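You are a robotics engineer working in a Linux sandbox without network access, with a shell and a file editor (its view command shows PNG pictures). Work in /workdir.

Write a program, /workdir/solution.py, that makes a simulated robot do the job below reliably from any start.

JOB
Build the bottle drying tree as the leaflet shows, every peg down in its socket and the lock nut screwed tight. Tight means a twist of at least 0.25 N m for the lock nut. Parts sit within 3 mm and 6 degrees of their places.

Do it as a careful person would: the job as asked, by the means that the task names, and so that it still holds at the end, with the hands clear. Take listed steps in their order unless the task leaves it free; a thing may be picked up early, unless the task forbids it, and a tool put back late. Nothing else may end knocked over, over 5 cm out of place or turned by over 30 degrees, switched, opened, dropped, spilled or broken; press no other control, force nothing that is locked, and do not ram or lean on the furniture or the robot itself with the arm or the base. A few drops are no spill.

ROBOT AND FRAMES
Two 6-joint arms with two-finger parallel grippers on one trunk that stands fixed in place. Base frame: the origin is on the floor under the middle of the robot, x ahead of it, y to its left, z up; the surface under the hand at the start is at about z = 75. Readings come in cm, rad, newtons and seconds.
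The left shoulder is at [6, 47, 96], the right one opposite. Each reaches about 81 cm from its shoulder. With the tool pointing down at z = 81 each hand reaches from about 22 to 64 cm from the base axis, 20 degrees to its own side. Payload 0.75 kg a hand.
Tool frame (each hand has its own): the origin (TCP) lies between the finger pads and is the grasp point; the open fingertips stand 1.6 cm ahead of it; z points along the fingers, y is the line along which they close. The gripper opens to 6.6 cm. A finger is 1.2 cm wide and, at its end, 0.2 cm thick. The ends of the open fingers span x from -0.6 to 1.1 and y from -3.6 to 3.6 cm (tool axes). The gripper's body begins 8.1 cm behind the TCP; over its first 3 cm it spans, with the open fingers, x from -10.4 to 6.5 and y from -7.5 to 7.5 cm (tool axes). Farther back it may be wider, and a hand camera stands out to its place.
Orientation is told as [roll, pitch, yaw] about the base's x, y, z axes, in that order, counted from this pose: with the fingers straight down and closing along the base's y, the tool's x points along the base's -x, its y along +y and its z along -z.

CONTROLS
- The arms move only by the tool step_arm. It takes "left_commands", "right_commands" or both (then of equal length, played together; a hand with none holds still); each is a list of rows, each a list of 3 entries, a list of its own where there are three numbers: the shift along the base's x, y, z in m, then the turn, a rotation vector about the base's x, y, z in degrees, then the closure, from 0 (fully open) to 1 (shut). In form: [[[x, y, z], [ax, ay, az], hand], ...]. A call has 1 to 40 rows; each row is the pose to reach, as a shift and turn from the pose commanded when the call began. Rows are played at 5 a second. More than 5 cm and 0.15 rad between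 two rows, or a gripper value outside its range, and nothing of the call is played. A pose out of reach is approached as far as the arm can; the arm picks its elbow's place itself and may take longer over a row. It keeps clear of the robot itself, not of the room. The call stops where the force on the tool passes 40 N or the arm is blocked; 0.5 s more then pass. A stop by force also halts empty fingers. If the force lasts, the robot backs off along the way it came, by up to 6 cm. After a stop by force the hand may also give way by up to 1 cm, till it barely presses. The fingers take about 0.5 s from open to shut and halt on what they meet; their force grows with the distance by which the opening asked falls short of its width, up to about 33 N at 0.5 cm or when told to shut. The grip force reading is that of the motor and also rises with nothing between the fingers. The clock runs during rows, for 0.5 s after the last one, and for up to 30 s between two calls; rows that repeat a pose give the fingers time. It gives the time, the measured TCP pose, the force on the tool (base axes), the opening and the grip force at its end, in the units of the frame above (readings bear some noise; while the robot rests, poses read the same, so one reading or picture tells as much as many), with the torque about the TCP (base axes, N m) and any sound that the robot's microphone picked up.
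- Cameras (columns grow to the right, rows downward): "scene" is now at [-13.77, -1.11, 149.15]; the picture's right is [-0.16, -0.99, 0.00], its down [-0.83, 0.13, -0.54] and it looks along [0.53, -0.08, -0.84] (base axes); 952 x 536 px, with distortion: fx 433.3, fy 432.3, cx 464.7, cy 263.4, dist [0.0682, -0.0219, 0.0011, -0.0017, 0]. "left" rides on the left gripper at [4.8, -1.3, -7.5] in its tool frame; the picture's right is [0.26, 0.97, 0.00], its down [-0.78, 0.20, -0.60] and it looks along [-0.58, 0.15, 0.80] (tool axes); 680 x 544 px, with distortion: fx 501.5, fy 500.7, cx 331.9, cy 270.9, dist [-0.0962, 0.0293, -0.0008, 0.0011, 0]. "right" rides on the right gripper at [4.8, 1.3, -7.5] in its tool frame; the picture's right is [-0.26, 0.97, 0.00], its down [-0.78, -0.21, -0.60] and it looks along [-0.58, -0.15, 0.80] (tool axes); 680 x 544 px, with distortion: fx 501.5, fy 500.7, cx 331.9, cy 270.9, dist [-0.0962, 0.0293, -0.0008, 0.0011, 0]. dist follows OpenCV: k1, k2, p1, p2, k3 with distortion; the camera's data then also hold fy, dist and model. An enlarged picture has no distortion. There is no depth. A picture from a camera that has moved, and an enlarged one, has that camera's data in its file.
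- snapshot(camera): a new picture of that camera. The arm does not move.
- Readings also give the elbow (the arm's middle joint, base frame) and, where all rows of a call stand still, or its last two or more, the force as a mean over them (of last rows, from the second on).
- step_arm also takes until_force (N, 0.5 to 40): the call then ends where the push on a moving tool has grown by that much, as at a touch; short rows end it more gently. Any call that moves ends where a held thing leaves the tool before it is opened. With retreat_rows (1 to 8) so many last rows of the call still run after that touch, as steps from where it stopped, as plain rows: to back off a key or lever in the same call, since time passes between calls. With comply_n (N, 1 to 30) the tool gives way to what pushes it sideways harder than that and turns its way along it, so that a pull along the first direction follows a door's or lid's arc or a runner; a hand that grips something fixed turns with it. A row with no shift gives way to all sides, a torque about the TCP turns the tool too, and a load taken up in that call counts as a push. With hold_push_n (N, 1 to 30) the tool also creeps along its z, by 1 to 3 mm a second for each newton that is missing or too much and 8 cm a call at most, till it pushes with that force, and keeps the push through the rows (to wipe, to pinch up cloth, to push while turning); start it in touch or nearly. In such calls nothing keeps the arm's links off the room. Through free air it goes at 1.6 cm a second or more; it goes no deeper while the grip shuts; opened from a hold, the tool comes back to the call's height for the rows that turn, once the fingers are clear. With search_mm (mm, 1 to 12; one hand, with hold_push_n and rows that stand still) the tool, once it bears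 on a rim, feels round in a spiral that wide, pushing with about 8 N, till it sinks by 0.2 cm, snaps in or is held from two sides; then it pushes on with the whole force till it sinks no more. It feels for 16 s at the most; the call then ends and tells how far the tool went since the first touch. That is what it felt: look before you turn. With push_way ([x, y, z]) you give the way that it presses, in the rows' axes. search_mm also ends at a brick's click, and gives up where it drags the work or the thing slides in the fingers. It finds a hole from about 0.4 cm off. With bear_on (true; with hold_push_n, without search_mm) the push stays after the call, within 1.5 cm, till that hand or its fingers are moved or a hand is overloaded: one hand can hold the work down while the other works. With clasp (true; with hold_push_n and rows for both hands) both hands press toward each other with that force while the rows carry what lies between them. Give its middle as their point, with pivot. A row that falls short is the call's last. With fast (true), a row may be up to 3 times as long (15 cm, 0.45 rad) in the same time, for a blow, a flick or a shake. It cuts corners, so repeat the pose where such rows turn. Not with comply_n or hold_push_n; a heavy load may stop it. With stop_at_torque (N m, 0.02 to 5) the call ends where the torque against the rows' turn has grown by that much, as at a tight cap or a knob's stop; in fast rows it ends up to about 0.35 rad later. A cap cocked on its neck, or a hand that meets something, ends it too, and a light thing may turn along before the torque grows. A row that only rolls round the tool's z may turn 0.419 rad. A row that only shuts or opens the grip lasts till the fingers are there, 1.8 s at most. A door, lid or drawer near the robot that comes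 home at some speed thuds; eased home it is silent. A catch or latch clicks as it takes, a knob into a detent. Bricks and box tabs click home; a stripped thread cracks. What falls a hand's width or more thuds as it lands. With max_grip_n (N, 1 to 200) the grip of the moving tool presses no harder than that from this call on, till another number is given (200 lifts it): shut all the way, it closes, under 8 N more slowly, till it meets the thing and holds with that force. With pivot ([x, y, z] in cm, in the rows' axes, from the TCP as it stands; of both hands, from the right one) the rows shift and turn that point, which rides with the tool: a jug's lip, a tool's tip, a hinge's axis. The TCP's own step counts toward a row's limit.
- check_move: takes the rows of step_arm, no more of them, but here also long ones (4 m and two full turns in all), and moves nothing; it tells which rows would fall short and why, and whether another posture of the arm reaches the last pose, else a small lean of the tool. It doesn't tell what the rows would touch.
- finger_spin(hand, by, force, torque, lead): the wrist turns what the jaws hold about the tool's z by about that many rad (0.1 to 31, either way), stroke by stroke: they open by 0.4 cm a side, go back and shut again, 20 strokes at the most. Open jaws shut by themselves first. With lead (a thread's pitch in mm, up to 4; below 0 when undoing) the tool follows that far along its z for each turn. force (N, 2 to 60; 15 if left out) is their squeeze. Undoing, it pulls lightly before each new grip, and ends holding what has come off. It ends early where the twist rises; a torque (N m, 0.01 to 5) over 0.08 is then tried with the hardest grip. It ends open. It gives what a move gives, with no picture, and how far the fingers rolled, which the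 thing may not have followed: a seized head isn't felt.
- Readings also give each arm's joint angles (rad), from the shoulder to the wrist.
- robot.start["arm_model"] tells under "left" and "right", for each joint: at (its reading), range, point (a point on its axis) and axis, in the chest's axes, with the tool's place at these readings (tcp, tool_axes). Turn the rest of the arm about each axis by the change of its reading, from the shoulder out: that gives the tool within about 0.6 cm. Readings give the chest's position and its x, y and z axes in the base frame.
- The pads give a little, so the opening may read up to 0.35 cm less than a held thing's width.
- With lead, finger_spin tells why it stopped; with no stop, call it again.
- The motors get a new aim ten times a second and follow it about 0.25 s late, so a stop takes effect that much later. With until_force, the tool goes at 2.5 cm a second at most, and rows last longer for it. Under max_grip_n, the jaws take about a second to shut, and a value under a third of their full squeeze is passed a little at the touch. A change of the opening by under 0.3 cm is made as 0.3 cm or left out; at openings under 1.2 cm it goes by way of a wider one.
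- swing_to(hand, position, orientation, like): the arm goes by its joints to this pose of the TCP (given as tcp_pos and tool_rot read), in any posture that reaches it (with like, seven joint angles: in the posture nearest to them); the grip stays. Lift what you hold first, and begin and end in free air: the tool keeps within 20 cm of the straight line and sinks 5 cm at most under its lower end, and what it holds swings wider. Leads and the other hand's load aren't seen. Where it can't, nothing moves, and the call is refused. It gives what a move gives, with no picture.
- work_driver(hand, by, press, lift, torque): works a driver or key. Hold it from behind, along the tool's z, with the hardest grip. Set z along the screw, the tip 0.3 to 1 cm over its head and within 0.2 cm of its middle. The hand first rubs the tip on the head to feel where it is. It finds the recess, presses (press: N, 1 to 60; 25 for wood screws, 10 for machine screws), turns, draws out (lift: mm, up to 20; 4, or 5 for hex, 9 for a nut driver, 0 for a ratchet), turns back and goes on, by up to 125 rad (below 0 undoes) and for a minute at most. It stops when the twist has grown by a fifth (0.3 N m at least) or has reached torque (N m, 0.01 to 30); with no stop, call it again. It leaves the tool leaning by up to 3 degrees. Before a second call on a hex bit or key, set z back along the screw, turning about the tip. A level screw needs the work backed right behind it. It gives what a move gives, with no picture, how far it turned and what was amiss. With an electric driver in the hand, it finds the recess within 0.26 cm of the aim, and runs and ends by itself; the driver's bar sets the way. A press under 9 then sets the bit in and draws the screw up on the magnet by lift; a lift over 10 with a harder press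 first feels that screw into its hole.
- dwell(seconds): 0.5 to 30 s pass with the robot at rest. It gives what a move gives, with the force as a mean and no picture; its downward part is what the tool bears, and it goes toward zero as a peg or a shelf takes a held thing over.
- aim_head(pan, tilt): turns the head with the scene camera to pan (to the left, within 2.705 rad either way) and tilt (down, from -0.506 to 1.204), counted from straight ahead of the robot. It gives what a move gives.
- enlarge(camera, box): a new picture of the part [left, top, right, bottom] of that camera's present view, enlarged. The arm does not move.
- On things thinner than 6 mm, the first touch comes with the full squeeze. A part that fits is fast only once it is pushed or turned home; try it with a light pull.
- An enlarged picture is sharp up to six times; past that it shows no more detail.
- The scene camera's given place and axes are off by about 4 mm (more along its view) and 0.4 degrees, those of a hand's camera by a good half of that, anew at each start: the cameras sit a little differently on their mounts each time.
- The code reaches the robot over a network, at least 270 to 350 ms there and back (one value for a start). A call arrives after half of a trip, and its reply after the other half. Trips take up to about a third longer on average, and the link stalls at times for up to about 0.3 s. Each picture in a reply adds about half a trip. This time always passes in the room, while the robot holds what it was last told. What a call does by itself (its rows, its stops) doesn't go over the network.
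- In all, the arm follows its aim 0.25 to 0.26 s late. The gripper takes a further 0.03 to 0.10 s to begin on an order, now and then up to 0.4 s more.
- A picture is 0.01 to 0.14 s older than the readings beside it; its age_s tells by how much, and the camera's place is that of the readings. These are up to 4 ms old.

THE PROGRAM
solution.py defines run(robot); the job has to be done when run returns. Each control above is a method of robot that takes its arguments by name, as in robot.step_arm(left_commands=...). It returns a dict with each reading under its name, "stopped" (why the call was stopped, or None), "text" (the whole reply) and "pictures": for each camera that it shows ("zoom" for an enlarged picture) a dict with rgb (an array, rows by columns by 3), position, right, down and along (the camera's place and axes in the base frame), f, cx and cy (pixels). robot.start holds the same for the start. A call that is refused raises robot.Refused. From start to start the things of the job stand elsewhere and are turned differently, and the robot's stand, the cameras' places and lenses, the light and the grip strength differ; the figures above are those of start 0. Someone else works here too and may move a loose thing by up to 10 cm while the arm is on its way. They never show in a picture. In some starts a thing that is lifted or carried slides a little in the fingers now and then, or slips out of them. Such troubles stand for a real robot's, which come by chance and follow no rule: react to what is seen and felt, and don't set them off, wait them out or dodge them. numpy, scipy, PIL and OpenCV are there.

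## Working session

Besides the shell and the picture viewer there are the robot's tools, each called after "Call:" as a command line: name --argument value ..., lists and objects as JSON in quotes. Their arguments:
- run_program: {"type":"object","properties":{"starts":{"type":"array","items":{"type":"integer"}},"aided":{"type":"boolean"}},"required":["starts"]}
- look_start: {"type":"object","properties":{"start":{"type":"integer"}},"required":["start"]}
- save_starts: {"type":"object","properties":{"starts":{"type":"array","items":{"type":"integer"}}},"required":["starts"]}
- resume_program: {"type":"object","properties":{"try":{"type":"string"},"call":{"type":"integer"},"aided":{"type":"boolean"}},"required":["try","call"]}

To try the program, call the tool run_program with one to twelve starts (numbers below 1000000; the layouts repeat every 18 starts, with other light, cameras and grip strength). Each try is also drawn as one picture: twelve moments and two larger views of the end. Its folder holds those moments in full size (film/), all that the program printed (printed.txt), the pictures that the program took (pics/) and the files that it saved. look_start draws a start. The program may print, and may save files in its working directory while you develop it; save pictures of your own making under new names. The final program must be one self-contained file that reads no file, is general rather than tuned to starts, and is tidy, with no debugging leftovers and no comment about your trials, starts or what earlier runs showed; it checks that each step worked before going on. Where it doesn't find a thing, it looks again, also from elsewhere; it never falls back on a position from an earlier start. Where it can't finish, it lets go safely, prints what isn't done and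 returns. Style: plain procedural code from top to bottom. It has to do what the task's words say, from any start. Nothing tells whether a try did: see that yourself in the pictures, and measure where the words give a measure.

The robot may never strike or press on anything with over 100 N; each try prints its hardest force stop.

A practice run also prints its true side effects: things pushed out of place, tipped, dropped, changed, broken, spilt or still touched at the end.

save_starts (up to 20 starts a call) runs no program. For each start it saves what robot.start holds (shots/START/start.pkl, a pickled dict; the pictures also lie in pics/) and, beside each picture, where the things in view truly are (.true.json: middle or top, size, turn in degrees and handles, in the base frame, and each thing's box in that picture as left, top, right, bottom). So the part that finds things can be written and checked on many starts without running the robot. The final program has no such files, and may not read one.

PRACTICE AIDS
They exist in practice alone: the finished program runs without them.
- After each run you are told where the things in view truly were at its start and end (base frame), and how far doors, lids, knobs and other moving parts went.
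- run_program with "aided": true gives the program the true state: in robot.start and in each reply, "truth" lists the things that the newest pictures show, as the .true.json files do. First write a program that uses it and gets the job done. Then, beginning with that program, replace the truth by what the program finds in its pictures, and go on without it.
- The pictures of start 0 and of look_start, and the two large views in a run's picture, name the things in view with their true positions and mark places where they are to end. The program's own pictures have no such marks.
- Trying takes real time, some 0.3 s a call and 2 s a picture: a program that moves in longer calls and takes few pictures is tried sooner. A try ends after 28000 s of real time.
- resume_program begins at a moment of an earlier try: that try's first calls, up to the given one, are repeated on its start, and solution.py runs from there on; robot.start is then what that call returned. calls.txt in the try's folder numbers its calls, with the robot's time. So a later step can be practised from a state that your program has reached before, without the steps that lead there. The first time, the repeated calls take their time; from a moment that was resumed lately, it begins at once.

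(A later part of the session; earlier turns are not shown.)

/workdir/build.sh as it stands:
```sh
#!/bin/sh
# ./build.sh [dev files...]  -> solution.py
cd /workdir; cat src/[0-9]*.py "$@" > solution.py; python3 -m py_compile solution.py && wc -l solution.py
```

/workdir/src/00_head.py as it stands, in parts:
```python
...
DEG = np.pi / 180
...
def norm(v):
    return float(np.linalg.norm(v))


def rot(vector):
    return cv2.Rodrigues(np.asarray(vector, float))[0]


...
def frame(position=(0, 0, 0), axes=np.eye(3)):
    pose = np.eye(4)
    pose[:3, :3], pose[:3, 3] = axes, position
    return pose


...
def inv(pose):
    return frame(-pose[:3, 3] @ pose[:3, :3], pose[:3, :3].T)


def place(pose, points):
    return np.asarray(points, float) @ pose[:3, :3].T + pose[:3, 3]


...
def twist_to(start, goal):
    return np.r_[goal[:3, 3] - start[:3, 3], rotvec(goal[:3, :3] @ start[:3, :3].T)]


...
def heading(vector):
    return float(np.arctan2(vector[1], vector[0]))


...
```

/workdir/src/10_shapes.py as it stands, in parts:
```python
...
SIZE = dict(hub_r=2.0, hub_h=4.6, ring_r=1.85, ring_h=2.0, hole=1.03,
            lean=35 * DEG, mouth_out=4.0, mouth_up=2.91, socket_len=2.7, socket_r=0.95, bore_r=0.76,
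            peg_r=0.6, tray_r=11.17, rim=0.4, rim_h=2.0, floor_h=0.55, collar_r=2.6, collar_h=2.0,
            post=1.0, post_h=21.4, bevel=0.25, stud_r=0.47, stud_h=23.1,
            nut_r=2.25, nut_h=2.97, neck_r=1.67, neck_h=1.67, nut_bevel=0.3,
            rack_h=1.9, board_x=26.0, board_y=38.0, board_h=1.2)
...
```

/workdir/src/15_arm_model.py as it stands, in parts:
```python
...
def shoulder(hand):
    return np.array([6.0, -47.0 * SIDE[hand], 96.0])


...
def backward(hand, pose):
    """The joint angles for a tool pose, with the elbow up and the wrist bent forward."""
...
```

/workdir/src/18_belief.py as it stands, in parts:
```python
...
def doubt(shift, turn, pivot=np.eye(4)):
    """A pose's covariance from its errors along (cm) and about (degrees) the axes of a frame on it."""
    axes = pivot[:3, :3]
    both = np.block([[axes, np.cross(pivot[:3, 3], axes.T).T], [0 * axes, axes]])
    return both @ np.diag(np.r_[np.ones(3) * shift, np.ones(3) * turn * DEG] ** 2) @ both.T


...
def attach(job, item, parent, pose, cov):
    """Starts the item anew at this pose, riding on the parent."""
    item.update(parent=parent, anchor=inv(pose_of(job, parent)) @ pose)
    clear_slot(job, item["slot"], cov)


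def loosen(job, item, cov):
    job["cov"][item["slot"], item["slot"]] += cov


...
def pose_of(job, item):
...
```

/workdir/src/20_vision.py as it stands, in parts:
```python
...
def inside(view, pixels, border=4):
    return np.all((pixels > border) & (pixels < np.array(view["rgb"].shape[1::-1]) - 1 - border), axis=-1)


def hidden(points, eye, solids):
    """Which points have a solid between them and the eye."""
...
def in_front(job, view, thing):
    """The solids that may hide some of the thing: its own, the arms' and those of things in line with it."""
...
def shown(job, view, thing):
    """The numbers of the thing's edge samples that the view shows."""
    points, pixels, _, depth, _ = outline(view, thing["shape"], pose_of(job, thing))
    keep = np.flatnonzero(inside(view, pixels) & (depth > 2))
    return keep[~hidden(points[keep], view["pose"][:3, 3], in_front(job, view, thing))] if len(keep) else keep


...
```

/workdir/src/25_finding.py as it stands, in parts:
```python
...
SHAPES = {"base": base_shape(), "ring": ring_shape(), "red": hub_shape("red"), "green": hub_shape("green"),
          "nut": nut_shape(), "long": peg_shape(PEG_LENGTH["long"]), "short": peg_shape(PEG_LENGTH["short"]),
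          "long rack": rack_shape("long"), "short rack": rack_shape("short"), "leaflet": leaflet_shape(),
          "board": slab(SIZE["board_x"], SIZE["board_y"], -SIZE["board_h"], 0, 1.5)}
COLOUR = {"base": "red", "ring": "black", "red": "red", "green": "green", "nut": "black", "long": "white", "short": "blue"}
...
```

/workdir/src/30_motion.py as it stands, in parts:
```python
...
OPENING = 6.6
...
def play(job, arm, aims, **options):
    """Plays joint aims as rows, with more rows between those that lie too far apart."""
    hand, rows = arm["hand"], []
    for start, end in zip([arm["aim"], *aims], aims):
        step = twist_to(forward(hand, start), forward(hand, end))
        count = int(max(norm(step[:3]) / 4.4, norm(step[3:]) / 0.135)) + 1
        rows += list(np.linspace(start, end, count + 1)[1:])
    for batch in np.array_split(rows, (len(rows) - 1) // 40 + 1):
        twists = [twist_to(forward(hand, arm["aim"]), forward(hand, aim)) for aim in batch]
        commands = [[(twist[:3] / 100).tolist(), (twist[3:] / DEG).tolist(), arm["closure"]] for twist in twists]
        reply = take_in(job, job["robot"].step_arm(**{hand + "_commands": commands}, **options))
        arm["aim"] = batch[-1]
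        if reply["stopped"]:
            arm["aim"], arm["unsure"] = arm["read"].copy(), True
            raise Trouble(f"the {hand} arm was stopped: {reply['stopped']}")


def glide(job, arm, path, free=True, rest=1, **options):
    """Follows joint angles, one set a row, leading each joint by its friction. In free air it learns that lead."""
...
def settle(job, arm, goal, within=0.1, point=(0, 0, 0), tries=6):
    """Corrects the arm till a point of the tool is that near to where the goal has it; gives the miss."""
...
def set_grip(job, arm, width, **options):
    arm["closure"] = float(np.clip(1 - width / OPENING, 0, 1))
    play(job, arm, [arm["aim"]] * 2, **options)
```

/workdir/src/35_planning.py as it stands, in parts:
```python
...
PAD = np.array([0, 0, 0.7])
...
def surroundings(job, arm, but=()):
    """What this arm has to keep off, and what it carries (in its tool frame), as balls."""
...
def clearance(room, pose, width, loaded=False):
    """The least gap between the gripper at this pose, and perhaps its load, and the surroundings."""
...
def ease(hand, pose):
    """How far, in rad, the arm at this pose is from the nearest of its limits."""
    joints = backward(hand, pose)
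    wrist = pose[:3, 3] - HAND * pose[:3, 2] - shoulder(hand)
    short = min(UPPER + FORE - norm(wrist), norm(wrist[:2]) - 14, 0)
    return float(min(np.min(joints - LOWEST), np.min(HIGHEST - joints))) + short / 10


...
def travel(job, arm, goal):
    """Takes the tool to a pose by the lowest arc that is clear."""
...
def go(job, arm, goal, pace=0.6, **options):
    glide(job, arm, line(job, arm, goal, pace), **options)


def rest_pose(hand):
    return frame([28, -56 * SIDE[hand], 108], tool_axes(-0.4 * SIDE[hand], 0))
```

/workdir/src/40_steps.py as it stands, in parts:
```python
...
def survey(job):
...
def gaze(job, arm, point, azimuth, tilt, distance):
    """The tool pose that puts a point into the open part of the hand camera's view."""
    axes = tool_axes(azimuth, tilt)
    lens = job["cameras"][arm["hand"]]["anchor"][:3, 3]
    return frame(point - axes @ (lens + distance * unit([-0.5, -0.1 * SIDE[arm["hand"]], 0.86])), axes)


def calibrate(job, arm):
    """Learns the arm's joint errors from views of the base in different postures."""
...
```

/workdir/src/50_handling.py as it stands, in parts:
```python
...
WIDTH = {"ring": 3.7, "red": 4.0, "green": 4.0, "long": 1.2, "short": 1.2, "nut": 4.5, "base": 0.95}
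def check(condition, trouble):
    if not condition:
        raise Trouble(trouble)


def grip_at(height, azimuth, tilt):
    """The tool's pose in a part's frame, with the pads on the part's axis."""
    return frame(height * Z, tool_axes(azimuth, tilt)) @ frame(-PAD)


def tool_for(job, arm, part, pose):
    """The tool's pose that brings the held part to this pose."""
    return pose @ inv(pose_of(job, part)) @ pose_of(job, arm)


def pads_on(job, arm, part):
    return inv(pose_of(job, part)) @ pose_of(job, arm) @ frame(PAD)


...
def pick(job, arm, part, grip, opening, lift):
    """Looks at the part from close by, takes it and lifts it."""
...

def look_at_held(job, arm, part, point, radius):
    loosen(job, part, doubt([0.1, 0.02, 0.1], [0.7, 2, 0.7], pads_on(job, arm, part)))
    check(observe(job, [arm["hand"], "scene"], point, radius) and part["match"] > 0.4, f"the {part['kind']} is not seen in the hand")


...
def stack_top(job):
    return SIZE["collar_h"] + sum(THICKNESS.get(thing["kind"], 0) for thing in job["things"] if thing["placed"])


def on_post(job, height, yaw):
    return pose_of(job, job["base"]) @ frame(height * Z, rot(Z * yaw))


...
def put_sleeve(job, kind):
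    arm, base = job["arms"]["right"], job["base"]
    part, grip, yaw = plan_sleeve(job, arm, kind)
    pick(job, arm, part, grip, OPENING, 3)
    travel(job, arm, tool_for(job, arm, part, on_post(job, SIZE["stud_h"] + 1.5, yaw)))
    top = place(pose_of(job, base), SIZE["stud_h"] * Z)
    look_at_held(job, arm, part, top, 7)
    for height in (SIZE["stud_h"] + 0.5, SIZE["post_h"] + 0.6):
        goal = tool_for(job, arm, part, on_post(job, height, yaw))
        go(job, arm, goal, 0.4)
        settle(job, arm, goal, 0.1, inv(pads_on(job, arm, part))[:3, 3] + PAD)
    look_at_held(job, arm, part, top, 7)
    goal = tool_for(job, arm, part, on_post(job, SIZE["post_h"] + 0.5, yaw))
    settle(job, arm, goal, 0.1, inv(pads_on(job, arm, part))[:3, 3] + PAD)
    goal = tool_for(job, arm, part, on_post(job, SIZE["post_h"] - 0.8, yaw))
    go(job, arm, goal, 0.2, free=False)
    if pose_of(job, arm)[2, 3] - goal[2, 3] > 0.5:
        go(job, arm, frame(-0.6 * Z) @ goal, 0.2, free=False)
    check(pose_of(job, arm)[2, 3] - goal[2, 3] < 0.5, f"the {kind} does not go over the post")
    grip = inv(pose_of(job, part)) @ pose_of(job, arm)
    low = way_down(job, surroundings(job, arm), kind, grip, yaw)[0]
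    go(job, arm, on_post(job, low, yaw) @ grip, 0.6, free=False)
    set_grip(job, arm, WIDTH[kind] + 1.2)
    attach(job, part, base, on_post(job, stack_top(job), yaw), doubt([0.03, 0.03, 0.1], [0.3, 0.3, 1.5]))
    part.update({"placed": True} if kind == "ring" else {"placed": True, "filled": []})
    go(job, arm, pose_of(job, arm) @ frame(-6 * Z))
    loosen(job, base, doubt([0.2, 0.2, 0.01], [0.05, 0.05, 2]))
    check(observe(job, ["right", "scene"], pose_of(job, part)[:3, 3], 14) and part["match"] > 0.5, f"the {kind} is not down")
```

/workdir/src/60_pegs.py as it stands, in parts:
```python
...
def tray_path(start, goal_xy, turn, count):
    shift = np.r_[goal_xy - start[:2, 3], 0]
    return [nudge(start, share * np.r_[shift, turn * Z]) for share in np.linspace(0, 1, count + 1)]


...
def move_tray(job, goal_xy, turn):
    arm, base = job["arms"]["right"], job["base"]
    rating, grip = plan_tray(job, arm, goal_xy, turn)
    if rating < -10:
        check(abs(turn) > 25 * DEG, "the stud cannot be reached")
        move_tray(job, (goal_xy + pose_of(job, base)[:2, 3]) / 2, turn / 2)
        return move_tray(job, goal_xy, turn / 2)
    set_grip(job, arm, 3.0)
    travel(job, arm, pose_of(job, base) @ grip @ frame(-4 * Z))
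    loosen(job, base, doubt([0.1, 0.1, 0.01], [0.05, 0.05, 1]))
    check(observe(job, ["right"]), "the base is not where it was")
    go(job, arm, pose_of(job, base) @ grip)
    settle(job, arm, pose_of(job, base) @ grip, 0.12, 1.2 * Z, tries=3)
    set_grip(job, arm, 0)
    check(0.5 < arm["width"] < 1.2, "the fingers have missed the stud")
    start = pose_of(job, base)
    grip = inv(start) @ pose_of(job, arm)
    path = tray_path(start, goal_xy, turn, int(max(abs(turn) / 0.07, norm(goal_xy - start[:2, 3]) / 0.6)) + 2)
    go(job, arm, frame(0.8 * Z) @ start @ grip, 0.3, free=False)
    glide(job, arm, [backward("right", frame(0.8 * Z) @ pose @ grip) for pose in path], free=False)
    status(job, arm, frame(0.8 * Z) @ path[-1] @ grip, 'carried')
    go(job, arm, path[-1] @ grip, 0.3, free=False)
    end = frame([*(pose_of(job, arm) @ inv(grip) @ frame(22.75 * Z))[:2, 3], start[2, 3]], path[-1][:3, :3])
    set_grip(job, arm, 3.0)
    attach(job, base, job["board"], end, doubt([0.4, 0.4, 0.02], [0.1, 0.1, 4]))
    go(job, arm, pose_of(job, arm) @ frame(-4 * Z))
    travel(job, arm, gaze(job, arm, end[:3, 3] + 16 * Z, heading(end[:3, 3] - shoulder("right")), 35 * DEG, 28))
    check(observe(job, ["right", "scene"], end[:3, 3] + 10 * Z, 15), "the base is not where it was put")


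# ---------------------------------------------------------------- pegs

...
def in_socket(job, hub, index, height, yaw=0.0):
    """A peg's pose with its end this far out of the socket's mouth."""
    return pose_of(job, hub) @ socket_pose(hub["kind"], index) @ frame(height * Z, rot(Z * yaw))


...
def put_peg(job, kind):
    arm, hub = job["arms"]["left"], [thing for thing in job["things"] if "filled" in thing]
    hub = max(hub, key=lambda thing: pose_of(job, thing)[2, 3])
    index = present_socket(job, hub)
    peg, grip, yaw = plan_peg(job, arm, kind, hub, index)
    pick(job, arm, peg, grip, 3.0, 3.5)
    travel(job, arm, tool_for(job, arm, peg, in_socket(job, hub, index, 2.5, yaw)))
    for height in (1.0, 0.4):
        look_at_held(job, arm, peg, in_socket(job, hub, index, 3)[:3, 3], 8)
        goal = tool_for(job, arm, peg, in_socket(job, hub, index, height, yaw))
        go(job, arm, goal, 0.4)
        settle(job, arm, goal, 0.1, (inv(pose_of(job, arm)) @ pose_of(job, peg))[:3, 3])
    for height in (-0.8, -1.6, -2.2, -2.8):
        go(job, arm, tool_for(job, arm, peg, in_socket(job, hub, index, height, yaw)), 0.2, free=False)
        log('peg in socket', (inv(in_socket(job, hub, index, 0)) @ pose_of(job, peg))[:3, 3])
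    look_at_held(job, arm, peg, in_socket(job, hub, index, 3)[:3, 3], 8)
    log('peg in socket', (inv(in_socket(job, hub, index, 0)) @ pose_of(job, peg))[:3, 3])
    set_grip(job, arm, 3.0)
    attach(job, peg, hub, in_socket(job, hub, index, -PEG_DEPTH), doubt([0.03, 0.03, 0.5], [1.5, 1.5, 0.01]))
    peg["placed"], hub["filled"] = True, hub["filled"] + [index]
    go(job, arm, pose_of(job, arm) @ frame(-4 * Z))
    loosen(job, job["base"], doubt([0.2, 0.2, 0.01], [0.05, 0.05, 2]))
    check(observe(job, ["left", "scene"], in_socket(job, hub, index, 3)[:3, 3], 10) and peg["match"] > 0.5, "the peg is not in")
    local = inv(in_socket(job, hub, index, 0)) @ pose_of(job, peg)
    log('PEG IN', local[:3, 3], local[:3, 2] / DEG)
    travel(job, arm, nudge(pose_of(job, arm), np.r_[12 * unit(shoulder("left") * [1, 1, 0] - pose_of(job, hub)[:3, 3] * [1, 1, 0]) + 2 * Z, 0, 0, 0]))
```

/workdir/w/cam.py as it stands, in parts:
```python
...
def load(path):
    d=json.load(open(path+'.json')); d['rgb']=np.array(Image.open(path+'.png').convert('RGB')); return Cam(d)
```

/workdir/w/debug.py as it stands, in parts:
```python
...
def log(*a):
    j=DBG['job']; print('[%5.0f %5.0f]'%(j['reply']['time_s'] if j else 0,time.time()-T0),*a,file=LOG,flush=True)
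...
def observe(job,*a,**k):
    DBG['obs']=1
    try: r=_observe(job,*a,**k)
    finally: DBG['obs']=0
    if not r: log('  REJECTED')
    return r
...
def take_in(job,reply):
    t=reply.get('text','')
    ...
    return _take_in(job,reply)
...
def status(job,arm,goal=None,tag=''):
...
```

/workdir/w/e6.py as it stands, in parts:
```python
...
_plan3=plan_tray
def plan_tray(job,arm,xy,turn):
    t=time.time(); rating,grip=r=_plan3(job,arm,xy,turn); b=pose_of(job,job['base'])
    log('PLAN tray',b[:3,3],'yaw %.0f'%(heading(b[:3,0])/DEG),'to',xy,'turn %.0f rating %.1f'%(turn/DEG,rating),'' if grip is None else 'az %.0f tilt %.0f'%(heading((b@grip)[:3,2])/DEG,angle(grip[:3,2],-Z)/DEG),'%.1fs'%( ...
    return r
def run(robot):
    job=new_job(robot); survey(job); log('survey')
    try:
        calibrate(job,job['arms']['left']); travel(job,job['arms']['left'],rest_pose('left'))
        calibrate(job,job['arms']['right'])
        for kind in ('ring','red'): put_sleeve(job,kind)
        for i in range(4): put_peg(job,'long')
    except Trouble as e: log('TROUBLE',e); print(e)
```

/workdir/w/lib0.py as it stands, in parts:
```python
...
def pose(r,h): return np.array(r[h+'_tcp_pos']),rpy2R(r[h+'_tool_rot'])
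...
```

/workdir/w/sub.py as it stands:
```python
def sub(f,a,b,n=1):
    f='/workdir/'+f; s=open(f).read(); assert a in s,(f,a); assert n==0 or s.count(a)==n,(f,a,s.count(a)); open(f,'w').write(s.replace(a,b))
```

View /workdir/w/a.png

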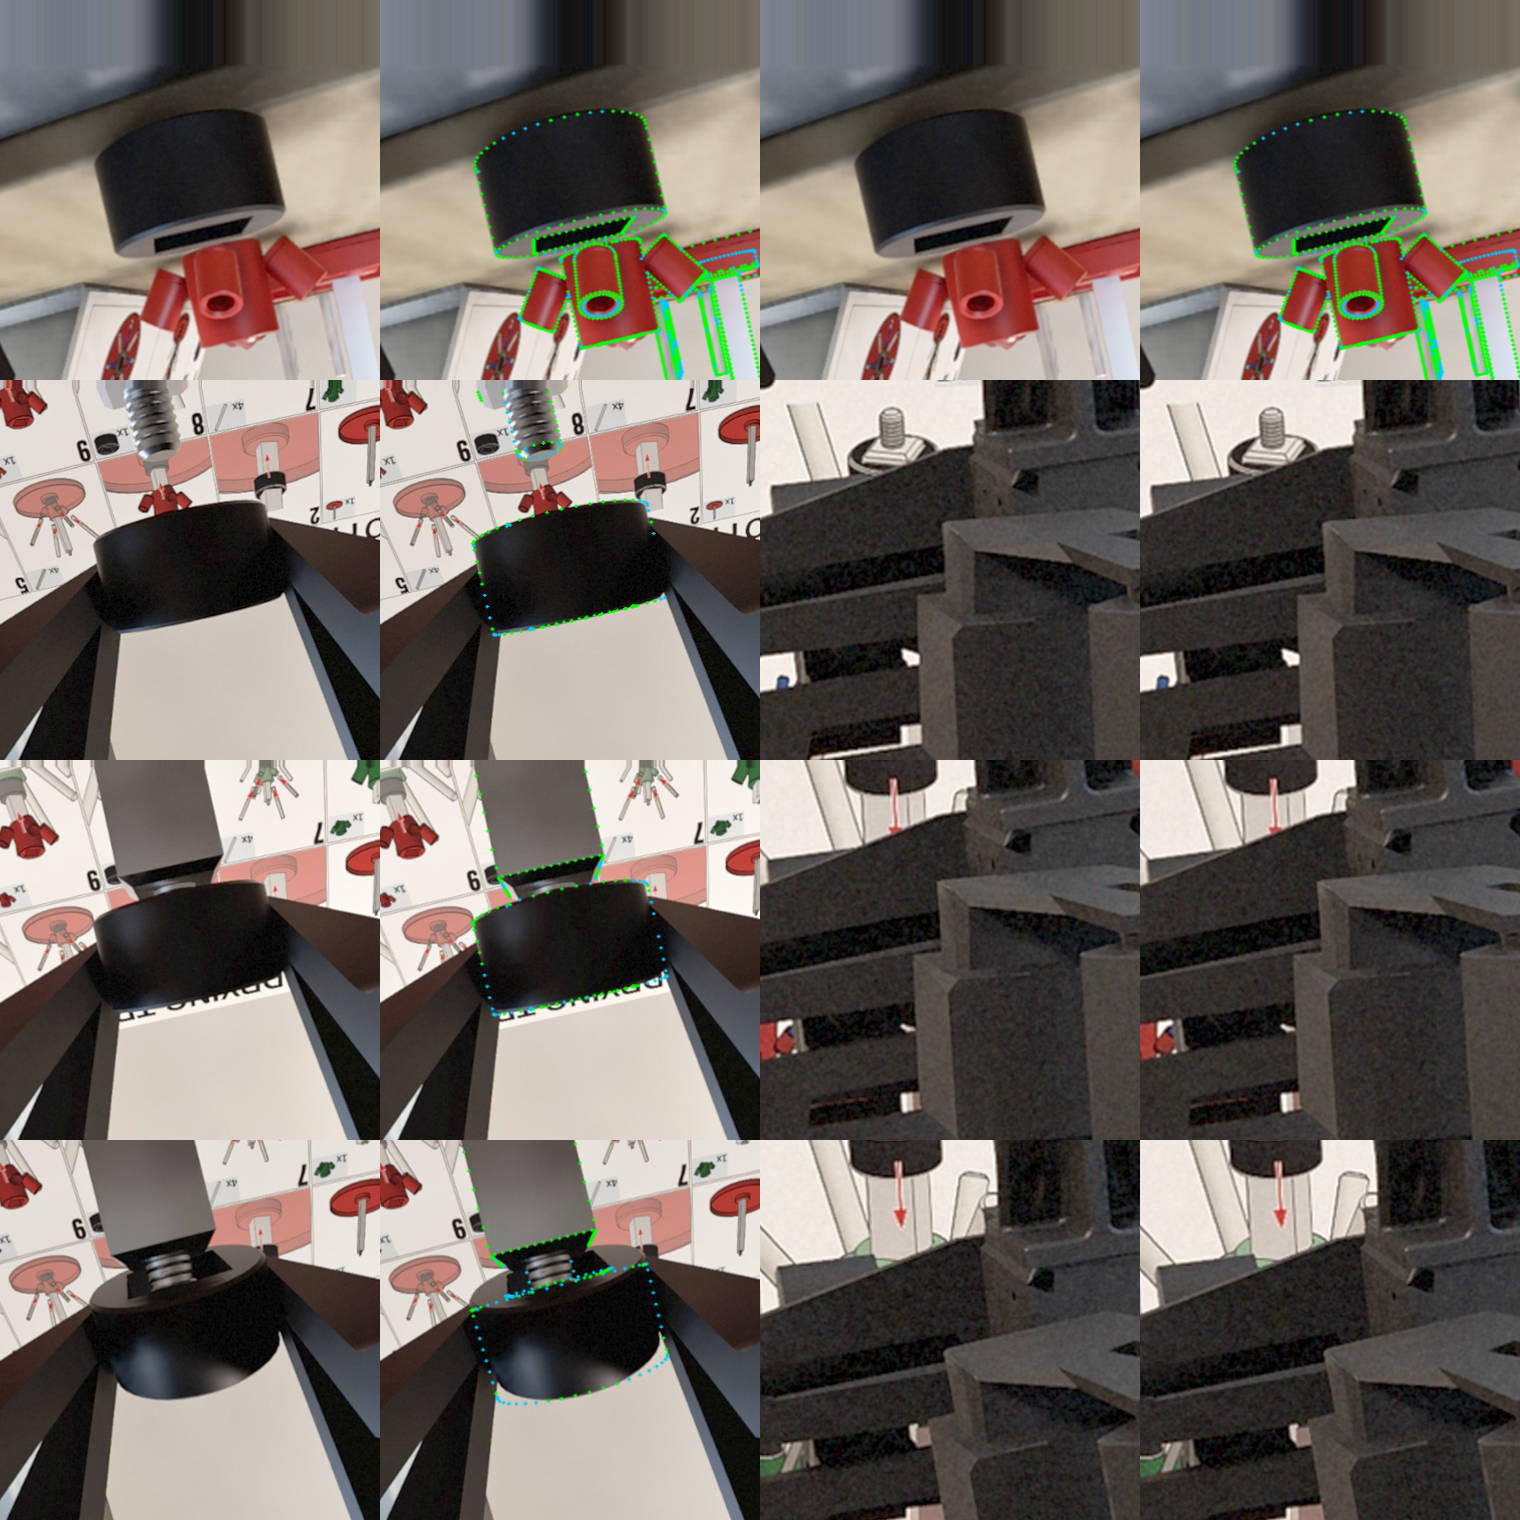

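```bash
cd /workdir && export OMP_NUM_THREADS=1
python3 - <<'EOF'
exec(open('w/sub.py').read())
sub('src/30_motion.py','arm["aim"], arm["unsure"] = arm["read"].copy(), True','arm["aim"] = arm["read"].copy()')
sub('src/20_vision.py','''    keep = np.flatnonzero(inside(view, pixels) & (depth > 2))
    return keep[~hidden(points[keep], view["pose"][:3, 3], in_front(job, view, thing))] if len(keep) else keep
''','''    keep, eye = np.flatnonzero(inside(view, pixels) & (depth > 2)), view["pose"][:3, 3]
    if COLOUR.get(thing["kind"]) == "black":
        keep = keep[~hidden(3 * points[keep] - 2 * eye, eye, view["screens"])]
    return keep[~hidden(points[keep], eye, in_front(job, view, thing))] if len(keep) else keep
''')
sub('src/20_vision.py','''    """The numbers of the thing's edge samples that the view shows."""''','''    """The numbers of the thing's edge samples that the view shows; black doesn't show before the black arms."""''')
f='src/50_handling.py'
sub(f,'''def look_at_held(job, arm, part, point, radius):
    loosen(job, part, doubt([0.1, 0.02, 0.1], [0.7, 2, 0.7], pads_on(job, arm, part)))
    check(observe(job, [arm["hand"], "scene"], point, radius) and part["match"] > 0.4, f"the {part['kind']} is not seen in the hand")
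''','''def look_at_held(job, arm, part):
    loosen(job, part, doubt([0.1, 0.02, 0.1], [0.7, 2, 0.7], pads_on(job, arm, part)))
    check(observe(job, ["left", "right"]) and part["match"] > 0.4, f"the {part['kind']} is not seen in the hand")


def watch(job, arm, point, distance=24):
    """Sets the idle hand where its camera has the point in view."""
    goal = gaze(job, arm, point, heading(point - shoulder(arm["hand"])), 35 * DEG, distance)
    if arm["closure"]:
        set_grip(job, arm, OPENING)
    if norm(twist_to(pose_of(job, arm), goal)) > 2:
        travel(job, arm, goal)


def hover(job, arm, part, pose):
    goal = tool_for(job, arm, part, pose)
    go(job, arm, goal, 0.4)
    settle(job, arm, goal, 0.12, (inv(pose_of(job, arm)) @ pose_of(job, part))[:3, 3], tries=3)


def work_in(job, arm, part, mouth, depth, twist):
    """Takes the held part down the z axis of a pose, circling ever wider till it has sunk in."""
    turns = np.arange(1, 17) * np.pi / 4
    for radius in (0.1, 0.2, 0.32, 0.45):
        heights = np.linspace(place(inv(mouth), pose_of(job, part)[:3, 3])[2], -depth, 10)[np.minimum(np.arange(16), 9)]
        path = [frame([radius * np.cos(turn), radius * np.sin(turn), height], rot(Z * twist * radius * np.sin(1.5 * turn)))
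                for turn, height in zip(turns, heights)] + [frame(-depth * Z)] * 2
        glide(job, arm, [backward(arm["hand"], tool_for(job, arm, part, mouth @ pose)) for pose in path], free=False)
        log('  work_in', radius, place(inv(mouth), pose_of(job, part)[:3, 3]), job['reply'][arm['hand'] + '_force'])
        if place(inv(mouth), pose_of(job, part)[:3, 3])[2] < 0.55 - depth:
            return True
    return False
''')
s=open('/workdir/'+f).read(); a=s.index('    pick(job, arm, part, grip, OPENING, 3)'); b=s.index('    grip = inv(pose_of(job, part)) @ pose_of(job, arm)\n    low')
s=s[:a]+'''    watch(job, job["arms"]["left"], on_post(job, SIZE["stud_h"], 0)[:3, 3])
    pick(job, arm, part, grip, OPENING, 3)
    travel(job, arm, tool_for(job, arm, part, on_post(job, SIZE["stud_h"] + 1.2, yaw)))
    look_at_held(job, arm, part)
    for height in (SIZE["stud_h"] + 0.5, SIZE["post_h"] + 0.6):
        hover(job, arm, part, on_post(job, height, yaw))
    check(work_in(job, arm, part, on_post(job, SIZE["post_h"], yaw), 1.1, 0.2), f"the {kind} does not go over the post")
'''+s[b:]
s=s.replace('''observe(job, ["right", "scene"], pose_of(job, part)[:3, 3], 14)''','''observe(job, ["right", "scene"], pose_of(job, part)[:3, 3], 14)''')
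open('/workdir/'+f,'w').write(s)
f='src/60_pegs.py'
s=open('/workdir/'+f).read(); a=s.index('    pick(job, arm, peg, grip, 3.0, 3.5)'); b=s.index('    set_grip(job, arm, 3.0)\n    attach(job, peg')
s=s[:a]+'''    watch(job, job["arms"]["right"], in_socket(job, hub, index, 2)[:3, 3], 28)
    pick(job, arm, peg, grip, 3.0, 3.5)
    travel(job, arm, tool_for(job, arm, peg, in_socket(job, hub, index, 2.0, yaw)))
    for height in (1.0, 0.4):
        look_at_held(job, arm, peg)
        hover(job, arm, peg, in_socket(job, hub, index, height, yaw))
    check(work_in(job, arm, peg, in_socket(job, hub, index, 0, yaw), 1.2, 0), "the peg does not go into its socket")
    for height in (-1.8, -2.4, -3.0):
        go(job, arm, tool_for(job, arm, peg, in_socket(job, hub, index, height, yaw)), 0.2, free=False)
        log('peg in socket', (inv(in_socket(job, hub, index, 0)) @ pose_of(job, peg))[:3, 3])
'''+s[b:]
s=s.replace('''observe(job, ["left", "scene"], in_socket(job, hub, index, 3)[:3, 3], 10)''','''observe(job, ["left", "right"])''')
open('/workdir/'+f,'w').write(s)
sub('w/e6.py',"""calibrate(job,job['arms']['left']); travel(job,job['arms']['left'],rest_pose('left'))
        calibrate(job,job['arms']['right'])""","""calibrate(job,job['arms']['right']); travel(job,job['arms']['right'],rest_pose('right'))
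        calibrate(job,job['arms']['left'])""")
EOF
./build.sh w/debug.py w/e6.py
```

```text
1466 solution.py
```

Call:
run_program --starts '[4,2]'

```text
start 4: the program ran to its end; ended at 220 s after 91 calls; force stops 0; side effects: bt peg1 is still touched; bt peg1 does not stay where it was left; picture: runs/012_start4/film.png
truly, at the start (base frame, cm): spacer ring middle [52.1, -42.7, 77.2], turned -14.0 degrees; peg hub middle [54.0, -24.8, 78.5], turned -90.0 degrees; long peg middle [49.0, 29.2, 81.9], turned -90.0 degrees; long peg middle [49.0, 24.8, 81.9], turned -90.0 degrees; long peg middle [49.0, 20.4, 81.9], turned -90.0 degrees; long peg middle [49.0, 16.0, 81.9], turned -90.0 degrees; spacer ring middle [28.6, -32.1, 77.2], turned 63.0 degrees; peg hub middle [41.2, -31.5, 78.5], turned 174.0 degrees; long peg middle [54.5, 29.2, 81.9], turned -90.0 degrees; long peg middle [54.5, 24.8, 81.9], turned -90.0 degrees; long peg middle [54.5, 20.4, 81.9], turned -90.0 degrees; long peg middle [54.5, 16.0, 81.9], turned -90.0 degrees; spacer ring middle [45.6, -41.5, 77.2], turned 40.0 degrees; peg hub middle [35.0, -43.0, 78.5], turned -16.0 degrees; short peg middle [39.5, 29.2, 80.2], turned -90.0 degrees; short peg middle [39.5, 24.8, 80.2], turned -90.0 degrees
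truly, at the end (base frame, cm): spacer ring middle [47.1, -5.1, 79.2], turned -85.0 degrees; peg hub middle [47.1, -5.1, 82.5], turned 5.0 degrees; long peg middle [41.9, 1.2, 89.5], turned -123.0 degrees; long peg middle [49.0, 24.8, 81.9], turned -90.0 degrees; long peg middle [49.0, 20.4, 81.9], turned -90.0 degrees; long peg middle [49.0, 16.0, 81.9], turned -90.0 degrees; spacer ring middle [28.6, -32.1, 77.2], turned 63.0 degrees; peg hub middle [41.2, -31.5, 78.5], turned 174.0 degrees; long peg middle [54.5, 29.2, 81.9], turned -90.0 degrees; long peg middle [54.5, 24.8, 81.9], turned -90.0 degrees; long peg middle [54.5, 20.4, 81.9], turned -90.0 degrees; long peg middle [54.5, 16.0, 81.9], turned -90.0 degrees; spacer ring middle [45.6, -41.5, 77.2], turned 40.0 degrees; peg hub middle [35.0, -43.0, 78.5], turned -17.0 degrees; short peg middle [39.5, 29.2, 80.2], turned -90.0 degrees; short peg middle [39.5, 24.8, 80.2], turned -90.0 degrees
the long is not seen in the hand

start 2: the program ran to its end; ended at 220 s after 94 calls; force stops 0; side effects: bt peg1 is still touched; bt peg1 does not stay where it was left; picture: runs/012_start2/film.png
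truly, at the start (base frame, cm): spacer ring middle [52.2, -29.7, 77.2], turned 97.0 degrees; peg hub middle [71.0, -41.2, 78.5], turned -6.0 degrees; long peg middle [59.0, 29.2, 81.9], turned -90.0 degrees; long peg middle [59.0, 24.8, 81.9], turned -90.0 degrees; long peg middle [59.0, 20.4, 81.9], turned -90.0 degrees; long peg middle [59.0, 16.0, 81.9], turned -90.0 degrees; spacer ring middle [59.5, -21.8, 77.2], turned 98.0 degrees; peg hub middle [58.0, -46.8, 77.3], turned -5.0 degrees; long peg middle [64.5, 29.2, 81.9], turned -90.0 degrees; long peg middle [64.5, 24.8, 81.9], turned -90.0 degrees; long peg middle [64.5, 20.4, 81.9], turned -90.0 degrees; long peg middle [64.5, 16.0, 81.9], turned -90.0 degrees; spacer ring middle [60.6, -33.1, 77.2], turned -1.0 degrees; peg hub middle [43.5, -42.2, 78.5], turned 48.0 degrees; short peg middle [49.5, 29.2, 80.2], turned -90.0 degrees; short peg middle [49.5, 24.8, 80.2], turned -90.0 degrees
truly, at the end (base frame, cm): spacer ring middle [57.1, -5.1, 79.2], turned 93.0 degrees; peg hub middle [71.0, -41.2, 78.5], turned -6.0 degrees; long peg middle [50.9, 0.4, 89.5], turned -117.0 degrees; long peg middle [59.0, 24.8, 81.9], turned -90.0 degrees; long peg middle [59.0, 20.4, 81.9], turned -90.0 degrees; long peg middle [59.0, 16.0, 81.9], turned -90.0 degrees; spacer ring middle [59.5, -21.8, 77.2], turned 98.0 degrees; peg hub middle [58.0, -46.8, 77.3], turned -5.0 degrees; long peg middle [64.5, 29.2, 81.9], turned -90.0 degrees; long peg middle [64.5, 24.8, 81.9], turned -90.0 degrees; long peg middle [64.5, 20.4, 81.9], turned -90.0 degrees; long peg middle [64.5, 16.0, 81.9], turned -90.0 degrees; spacer ring middle [60.6, -33.1, 77.2], turned -1.0 degrees; peg hub middle [57.1, -5.2, 82.5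], turned 3.0 degrees; short peg middle [49.5, 29.2, 80.2], turned -90.0 degrees; short peg middle [49.5, 24.8, 80.2], turned -90.0 degrees
the long is not seen in the hand
```

```bash
cd /workdir && grep -n -E 'work_in' runs/012_start*/log.txt | cut -c1-150; awk '/PLAN tray/{p=1} p' runs/012_start4/log.txt | cut -c14-250 | sed 's/  */ /g'
```

```text
runs/012_start2/log.txt:32:[   96   123]   work_in 0.1 [ 0.   -0.14 -1.06] [5.4, 4.5, -5.4]
runs/012_start2/log.txt:53:[  147   201]   work_in 0.1 [-0.02  0.03 -0.72] [8.1, 8.2, -2.4]
runs/012_start4/log.txt:32:[  100   128]   work_in 0.1 [-0.12  0.08 -0.04] [6.2, 12.4, 1.1]
runs/012_start4/log.txt:33:[  105   139]   work_in 0.2 [-0.28  0.16 -1.19] [8.2, 15.3, -2.3]
runs/012_start4/log.txt:54:[  156   211]   work_in 0.1 [ 0.02 -0.03 -1.27] [17.5, 18.1, 1.9]
 PLAN tray [47.62 -5.55 76.09] yaw -2 to [47.62 -5.55] turn 40 rating -0.1 az 28 tilt 30 0.1s
 set_grip right tcp [45.22 -8.11 95.92] F [9.6, 10.8, -1.3] M [0.11, -0.22, -0.02] w 3.01 lead [ -2 -42 -5 -2 7 2] --+++-
 travel right tcp [ 45.33 -6.8 103.43] miss [ 0.03 -0.04 0.09] [ 0.27 0.03 -0.18] F [-11.5, -15.0, -6.8] M [0.25, -0.11, 0.1] w 3.01 lead [ 3 -3 -19 -5 6 0] ++--++
 fit 13 surprise 0.6 cam 0.02,0.05 | base 0.80/635 long 0.97/253 long 0.99/264
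 go right tcp [ 47.22 -5.72 100.03] miss [0.13 0.06 0.16] [ 0.34 -0.08 0.04] F [-11.7, -13.5, -2.1] M [-0.17, 0.27, -0.1] w 3.01 lead [ -2 -6 -12 -9 -7 3] -+---+
 settle 0.26 right tcp [ 47.1 -5.66 100.11] miss [0.01 0.12 0.23] [ 0.28 0.01 -0.13] F [-1.7, -0.3, -6.2] M [-0.25, 0.15, -0.11] w 3.01 lead [ -5 -48 -6 3 -13 -3] ---+--
 set_grip right tcp [ 47.16 -5.67 100.21] F [3.3, 3.9, 0.1] M [-0.15, 0.03, -0.07] w 0.89 lead [ -3 -47 -5 -2 -11 -3] ---+--
 go right tcp [ 46.93 -5.92 100.38] miss [-0.23 -0.25 -0.63] [-0.68 1. -0.04] F [-1.4, -2.8, -6.8] M [0.15, -0.29, 0.07] w 0.89 lead [ -1 -49 -20 -2 -2 1] ---++-
 carried right tcp [ 47.03 -5.98 100.22] miss [-0.31 0.01 -0.79] [-0.6 0.91 0.02] F [-17.4, -11.7, -9.4] M [0.05, -0.29, -0.16] w 0.89 lead [ -8 -11 -22 5 5 -6] -+-++-
 go right tcp [ 47.26 -5.87 100.33] miss [-0.09 0.12 0.11] [ 0.18 0.21 -0.22] F [13.5, 12.8, 4.7] M [-0.27, 0.37, 0.08] w 0.89 lead [ -7 -48 1 5 -13 -10] --++--
 set_grip right tcp [ 47.53 -5.99 100.4 ] F [14.0, 12.2, 2.4] M [-0.24, 0.25, 0.1] w 2.98 lead [ -3 -46 -1 4 -4 -1] --++--
 go right tcp [ 46.83 -7.96 103.89] miss [ 0.06 -0.08 0.05] [ 0.06 0.13 -0.05] F [13.6, 12.4, 2.4] M [0.1, -0.18, -0.07] w 2.98 lead [ -2 -47 1 2 2 0] --+++-
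 travel right tcp [ 34.4 -16.29 100.49] miss [0.15 0.15 0.09] [ 0.14 -0.13 0.18] F [10.3, 9.8, 1.6] M [-0.22, 0.21, 0.03] w 2.98 lead [ 3 -35 6 -7 -10 7] +-+--+
 fit 14 surprise 2.2 cam 0.04,0.09 0.01,0.00 | base 0.72/5143 d0.27,0.7 long 0.97/413 long 0.98/392 long 0.87/283 long 0.92/322 short 0.95/378 short 0.94/330 ring 0.59/242 d0.27,0.7 green 0.89/717 red 0.21/2356 d0.28,0.7
 PLAN peg [49.54 28.66 76.04] az -23 tilt 0 0.2s
 set_grip right tcp [ 34.32 -16.28 100.46] F [9.0, 9.3, 1.6] M [-0.28, 0.18, -0.05] w 6.58 lead [ 1 -33 3 -1 -5 -1] +-+--+
 travel right tcp [ 31.86 -13.7 92.77] miss [ 0.06 0.01 -0.16] [ 0.19 -0.15 0.04] F [1.4, 0.7, 7.1] M [-0.31, 0.12, -0.03] w 6.58 lead [ 4 -3 0 -7 1 8] +++--+
 set_grip left tcp [ 38.34 4.3 107.49] F [0.4, -0.4, 0.3] M [-0.1, 0.03, -0.05] w 3.0 lead [ 0 -14 -11 2 4 2] ---+--
 travel left tcp [49.64 28.59 92.56] miss [ 0.05 -0.08 0.02] [-0.07 -0.07 0. ] F [-11.9, 4.3, -2.2] M [-0.1, -0.31, -0.02] w 3.0 lead [-4 -7 -5 2 1 -2] -+-++-
 fit 15 surprise 1.2 cam 0.04,0.04 | long 0.95/389 d0.11,0.1 long 0.91/323 d0.11,0.1 long 1.00/311 d0.11,0.1 long 0.90/185 d0.11,0.1 long 0.90/357 d0.11,0.2
 go left tcp [49.48 28.88 89.63] miss [-0.02 0.13 0.09] [-0.02 0.15 0.02] F [2.6, -1.8, 5.4] M [0.06, 0.3, 0.05] w 3.0 lead [ 0 -5 2 -7 -3 2] -++---
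 settle 0.16 left tcp [49.48 28.88 89.63] miss [-0.02 0.13 0.09] [-0.02 0.15 0.02] F [2.6, -1.8, 5.4] M [0.06, 0.3, 0.05] w 3.0 lead [ 0 -5 2 -7 -3 2] -++---
 go left tcp [49.41 28.83 87.07] miss [-0.08 0.08 0.03] [0.03 0.25 0.06] F [0.1, 1.5, 4.9] M [0.0, 0.27, 0.02] w 3.0 lead [ 5 -4 2 -7 -6 4] +++--+
 settle 0.12 left tcp [49.41 28.83 87.07] miss [-0.08 0.08 0.03] [0.03 0.25 0.06] F [0.1, 1.5, 4.9] M [0.0, 0.27, 0.02] w 3.0 lead [ 5 -4 2 -7 -6 4] +++--+
 set_grip left tcp [49.41 28.85 87.02] F [0.4, -0.2, 6.5] M [0.05, 0.24, -0.01] w 1.06 lead [ 5 -5 1 -6 -5 4] +++--+
 go left tcp [49.18 28.89 90.2 ] miss [-0.23 0.04 -0.33] [ 0.45 0.56 -0.07] F [1.0, 0.1, -7.4] M [-0.18, -0.24, 0.0] w 1.06 lead [ 2 -47 -11 -3 -2 1] +---++
 travel left tcp [40.07 3.39 93.59] miss [0.03 0.01 0.01] [ 0.03 -0.26 0.04] F [1.7, -1.2, 5.7] M [0.26, 0.16, 0.02] w 1.06 lead [ 3 -4 -1 1 -5 -2] +++--+
 fit 16 surprise 6.8 cam 0.10,0.04 0.10,0.20 | base 0.63/4283 long 0.71/239 long 0.84/226 long 0.84/214 ring 0.63/367 ring 0.86/207 green 0.77/499 red 0.22/2352 long 0.88/860 d0.28,1.6
 fit 17 surprise 6.8 cam 0.10,0.04 0.10,0.20 | base 0.63/4293 long 0.71/239 long 0.84/226 long 0.84/214 ring 0.63/367 ring 0.86/207 green 0.77/499 red 0.22/2352 long 0.88/860 d0.28,1.6
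 REJECTED
 TROUBLE the long is not seen in the hand
```

```bash
cd /workdir && export OMP_NUM_THREADS=1 && cat >> w/debug.py <<'EOF'
class Counted:
    def __init__(s,robot,n=0): s.r=robot; s.n=n; s.start=robot.start; s.Refused=robot.Refused
    def __getattr__(s,name):
        f=getattr(s.r,name)
        def g(**k):
            s.n+=1; return f(**k)
        return g
_new_job2=new_job
def new_job(robot): return _new_job2(Counted(robot))
def checkpoint(job,name):
    shapes=[t.pop('shape') for t in job['things']]
    d={k:v for k,v in job.items() if k!='robot'}; d['overview']={k:v for k,v in d['overview'].items() if k in('camera','rgb','focal','centre','dist','screens','pose')}; d['reply']={k:v for k,v in d['reply'].items() if k!='pictures'}
    pickle.dump((d,job['robot'].n),open('cp_%s.pkl'%name,'wb')); log('CHECKPOINT',name,'call',job['robot'].n)
    for t,s in zip(job['things'],shapes): t['shape']=s
def restore(robot,path):
    job,n=pickle.load(open('/workdir/runs/'+path,'rb')); job['robot']=Counted(robot,n); DBG['job']=job
    for t in job['things']: t['shape']=SHAPES[t['kind']]
    job['overview']['soft']=cv2.GaussianBlur(job['overview']['rgb'].astype(np.float32),(0,0),0.9)
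    take_in(job,robot.start); return job
START=int(os.getcwd().split('start')[-1].split('_')[0]) if 'start' in os.getcwd() else 0
EOF
python3 - <<'EOF'
exec(open('w/sub.py').read())
f='src/60_pegs.py'
s=open('/workdir/'+f).read(); a=s.index('def plan_tray'); b=s.index('# ---------------------------------------------------------------- pegs')
s=s[:a]+'''def handles(job):
    """Where the base can be taken: the width there, the heights and the azimuths."""
    if stack_top(job) < SIZE["post_h"] - 3:
        return 2 * SIZE["post"], np.arange(SIZE["post_h"] - 1.2, stack_top(job) + 2, -2.5), np.arange(0, 360, 90)
    return WIDTH["red"], [stack_top(job) - 0.8], np.arange(0, 360, 5)


def plan_tray(job, arm, goal_xy, turn):
    """The best grip for taking the base this way, with its rating."""
    room, path, plans = surroundings(job, arm), tray_path(pose_of(job, job["base"]), goal_xy, turn, 4), []
    width, heights, azimuths = handles(job)
    for height, azimuth, tilt in itertools.product(heights, azimuths * DEG, np.arange(0, 71, 5) * DEG):
        grip = grip_at(height, azimuth, tilt)
        if min(ease("right", pose @ grip) for pose in path[::4]) > 0.02:
            reach = min(ease("right", pose @ grip @ frame(-back * Z)) for pose in path for back in (0, 4))
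            gap = min(clearance(room, path[0] @ grip @ frame(-back * Z), width + 1.6) for back in (0, 2, 4))
            plans.append((-np.exp(-reach / 0.15) - np.exp(-gap / 0.4) - height / 100 - 20 * (gap < 0.25 or reach < 0), len(plans), grip))
    return max(plans, default=(-20, 0, None))[::2]


def move_tray(job, goal_xy, turn):
    arm, base, width = job["arms"]["right"], job["base"], handles(job)[0]
    rating, grip = plan_tray(job, arm, goal_xy, turn)
    if rating < -10:
        check(abs(turn) > 25 * DEG, "the base cannot be reached")
        move_tray(job, (goal_xy + pose_of(job, base)[:2, 3]) / 2, turn / 2)
        return move_tray(job, goal_xy, turn / 2)
    set_grip(job, arm, width + 1.6)
    travel(job, arm, pose_of(job, base) @ grip @ frame(-4 * Z))
    loosen(job, base, doubt([0.1, 0.1, 0.01], [0.05, 0.05, 1]))
    check(observe(job, ["right"]), "the base is not where it was")
    go(job, arm, pose_of(job, base) @ grip)
    settle(job, arm, pose_of(job, base) @ grip, 0.15, PAD, tries=3)
    set_grip(job, arm, 0)
    check(abs(arm["width"] + 0.1 - width) < 0.4, "the fingers have missed the base")
    start = pose_of(job, base)
    grip = inv(start) @ pose_of(job, arm)
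    path = tray_path(start, goal_xy, turn, int(max(abs(turn) / 0.07, norm(goal_xy - start[:2, 3]) / 0.6)) + 2)
    glide(job, arm, [backward("right", pose @ grip) for pose in path], free=False)
    status(job, arm, path[-1] @ grip, 'carried')
    end = pose_of(job, arm) @ inv(grip)
    end = frame([*place(end, [0, 0, grip[2, 3]])[:2], start[2, 3]], rot(Z * heading(end[:3, 0])))
    set_grip(job, arm, width + 1.6)
    attach(job, base, job["board"], end, doubt([0.5, 0.5, 0.02], [0.1, 0.1, 5]))
    go(job, arm, pose_of(job, arm) @ frame(-4 * Z))
    watch(job, arm, end[:3, 3] + stack_top(job) * Z, 28)
    check(observe(job, ["right", "scene"], end[:3, 3] + 10 * Z, 15), "the base is not where it was put")
    log('TRAY', pose_of(job, base)[:3, 3], 'yaw %.1f' % (heading(pose_of(job, base)[:3, 0]) / DEG), 'wanted', goal_xy, '%.1f' % (heading(path[-1][:3, 0]) / DEG))


'''+s[b:]
open('/workdir/'+f,'w').write(s)
s=open('/workdir/w/e6.py').read(); a=s.index('def run(')
open('/workdir/w/debug.py','a').write(s[:a])
open('/workdir/w/e6.py','w').write('''def run(robot):
    job=new_job(robot)
    try:
        survey(job); log('survey')
        calibrate(job,job['arms']['right']); travel(job,job['arms']['right'],rest_pose('right'))
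        calibrate(job,job['arms']['left'])
        for kind in ('ring','red'): put_sleeve(job,kind)
        checkpoint(job,'hub1')
        if START==1:
            for kind in ('ring','green','ring','red'): put_sleeve(job,kind)
            checkpoint(job,'stack')
            move_tray(job,pose_of(job,job['base'])[:2,3]+[-4,-4],0)
            move_tray(job,pose_of(job,job['base'])[:2,3],90*DEG)
            checkpoint(job,'spot')
        else:
            for i in range(2): put_peg(job,'long')
    except Trouble as e: log('TROUBLE',e); print(e)
''')
EOF
./build.sh w/debug.py w/e6.py
```

```text
1503 solution.py
```

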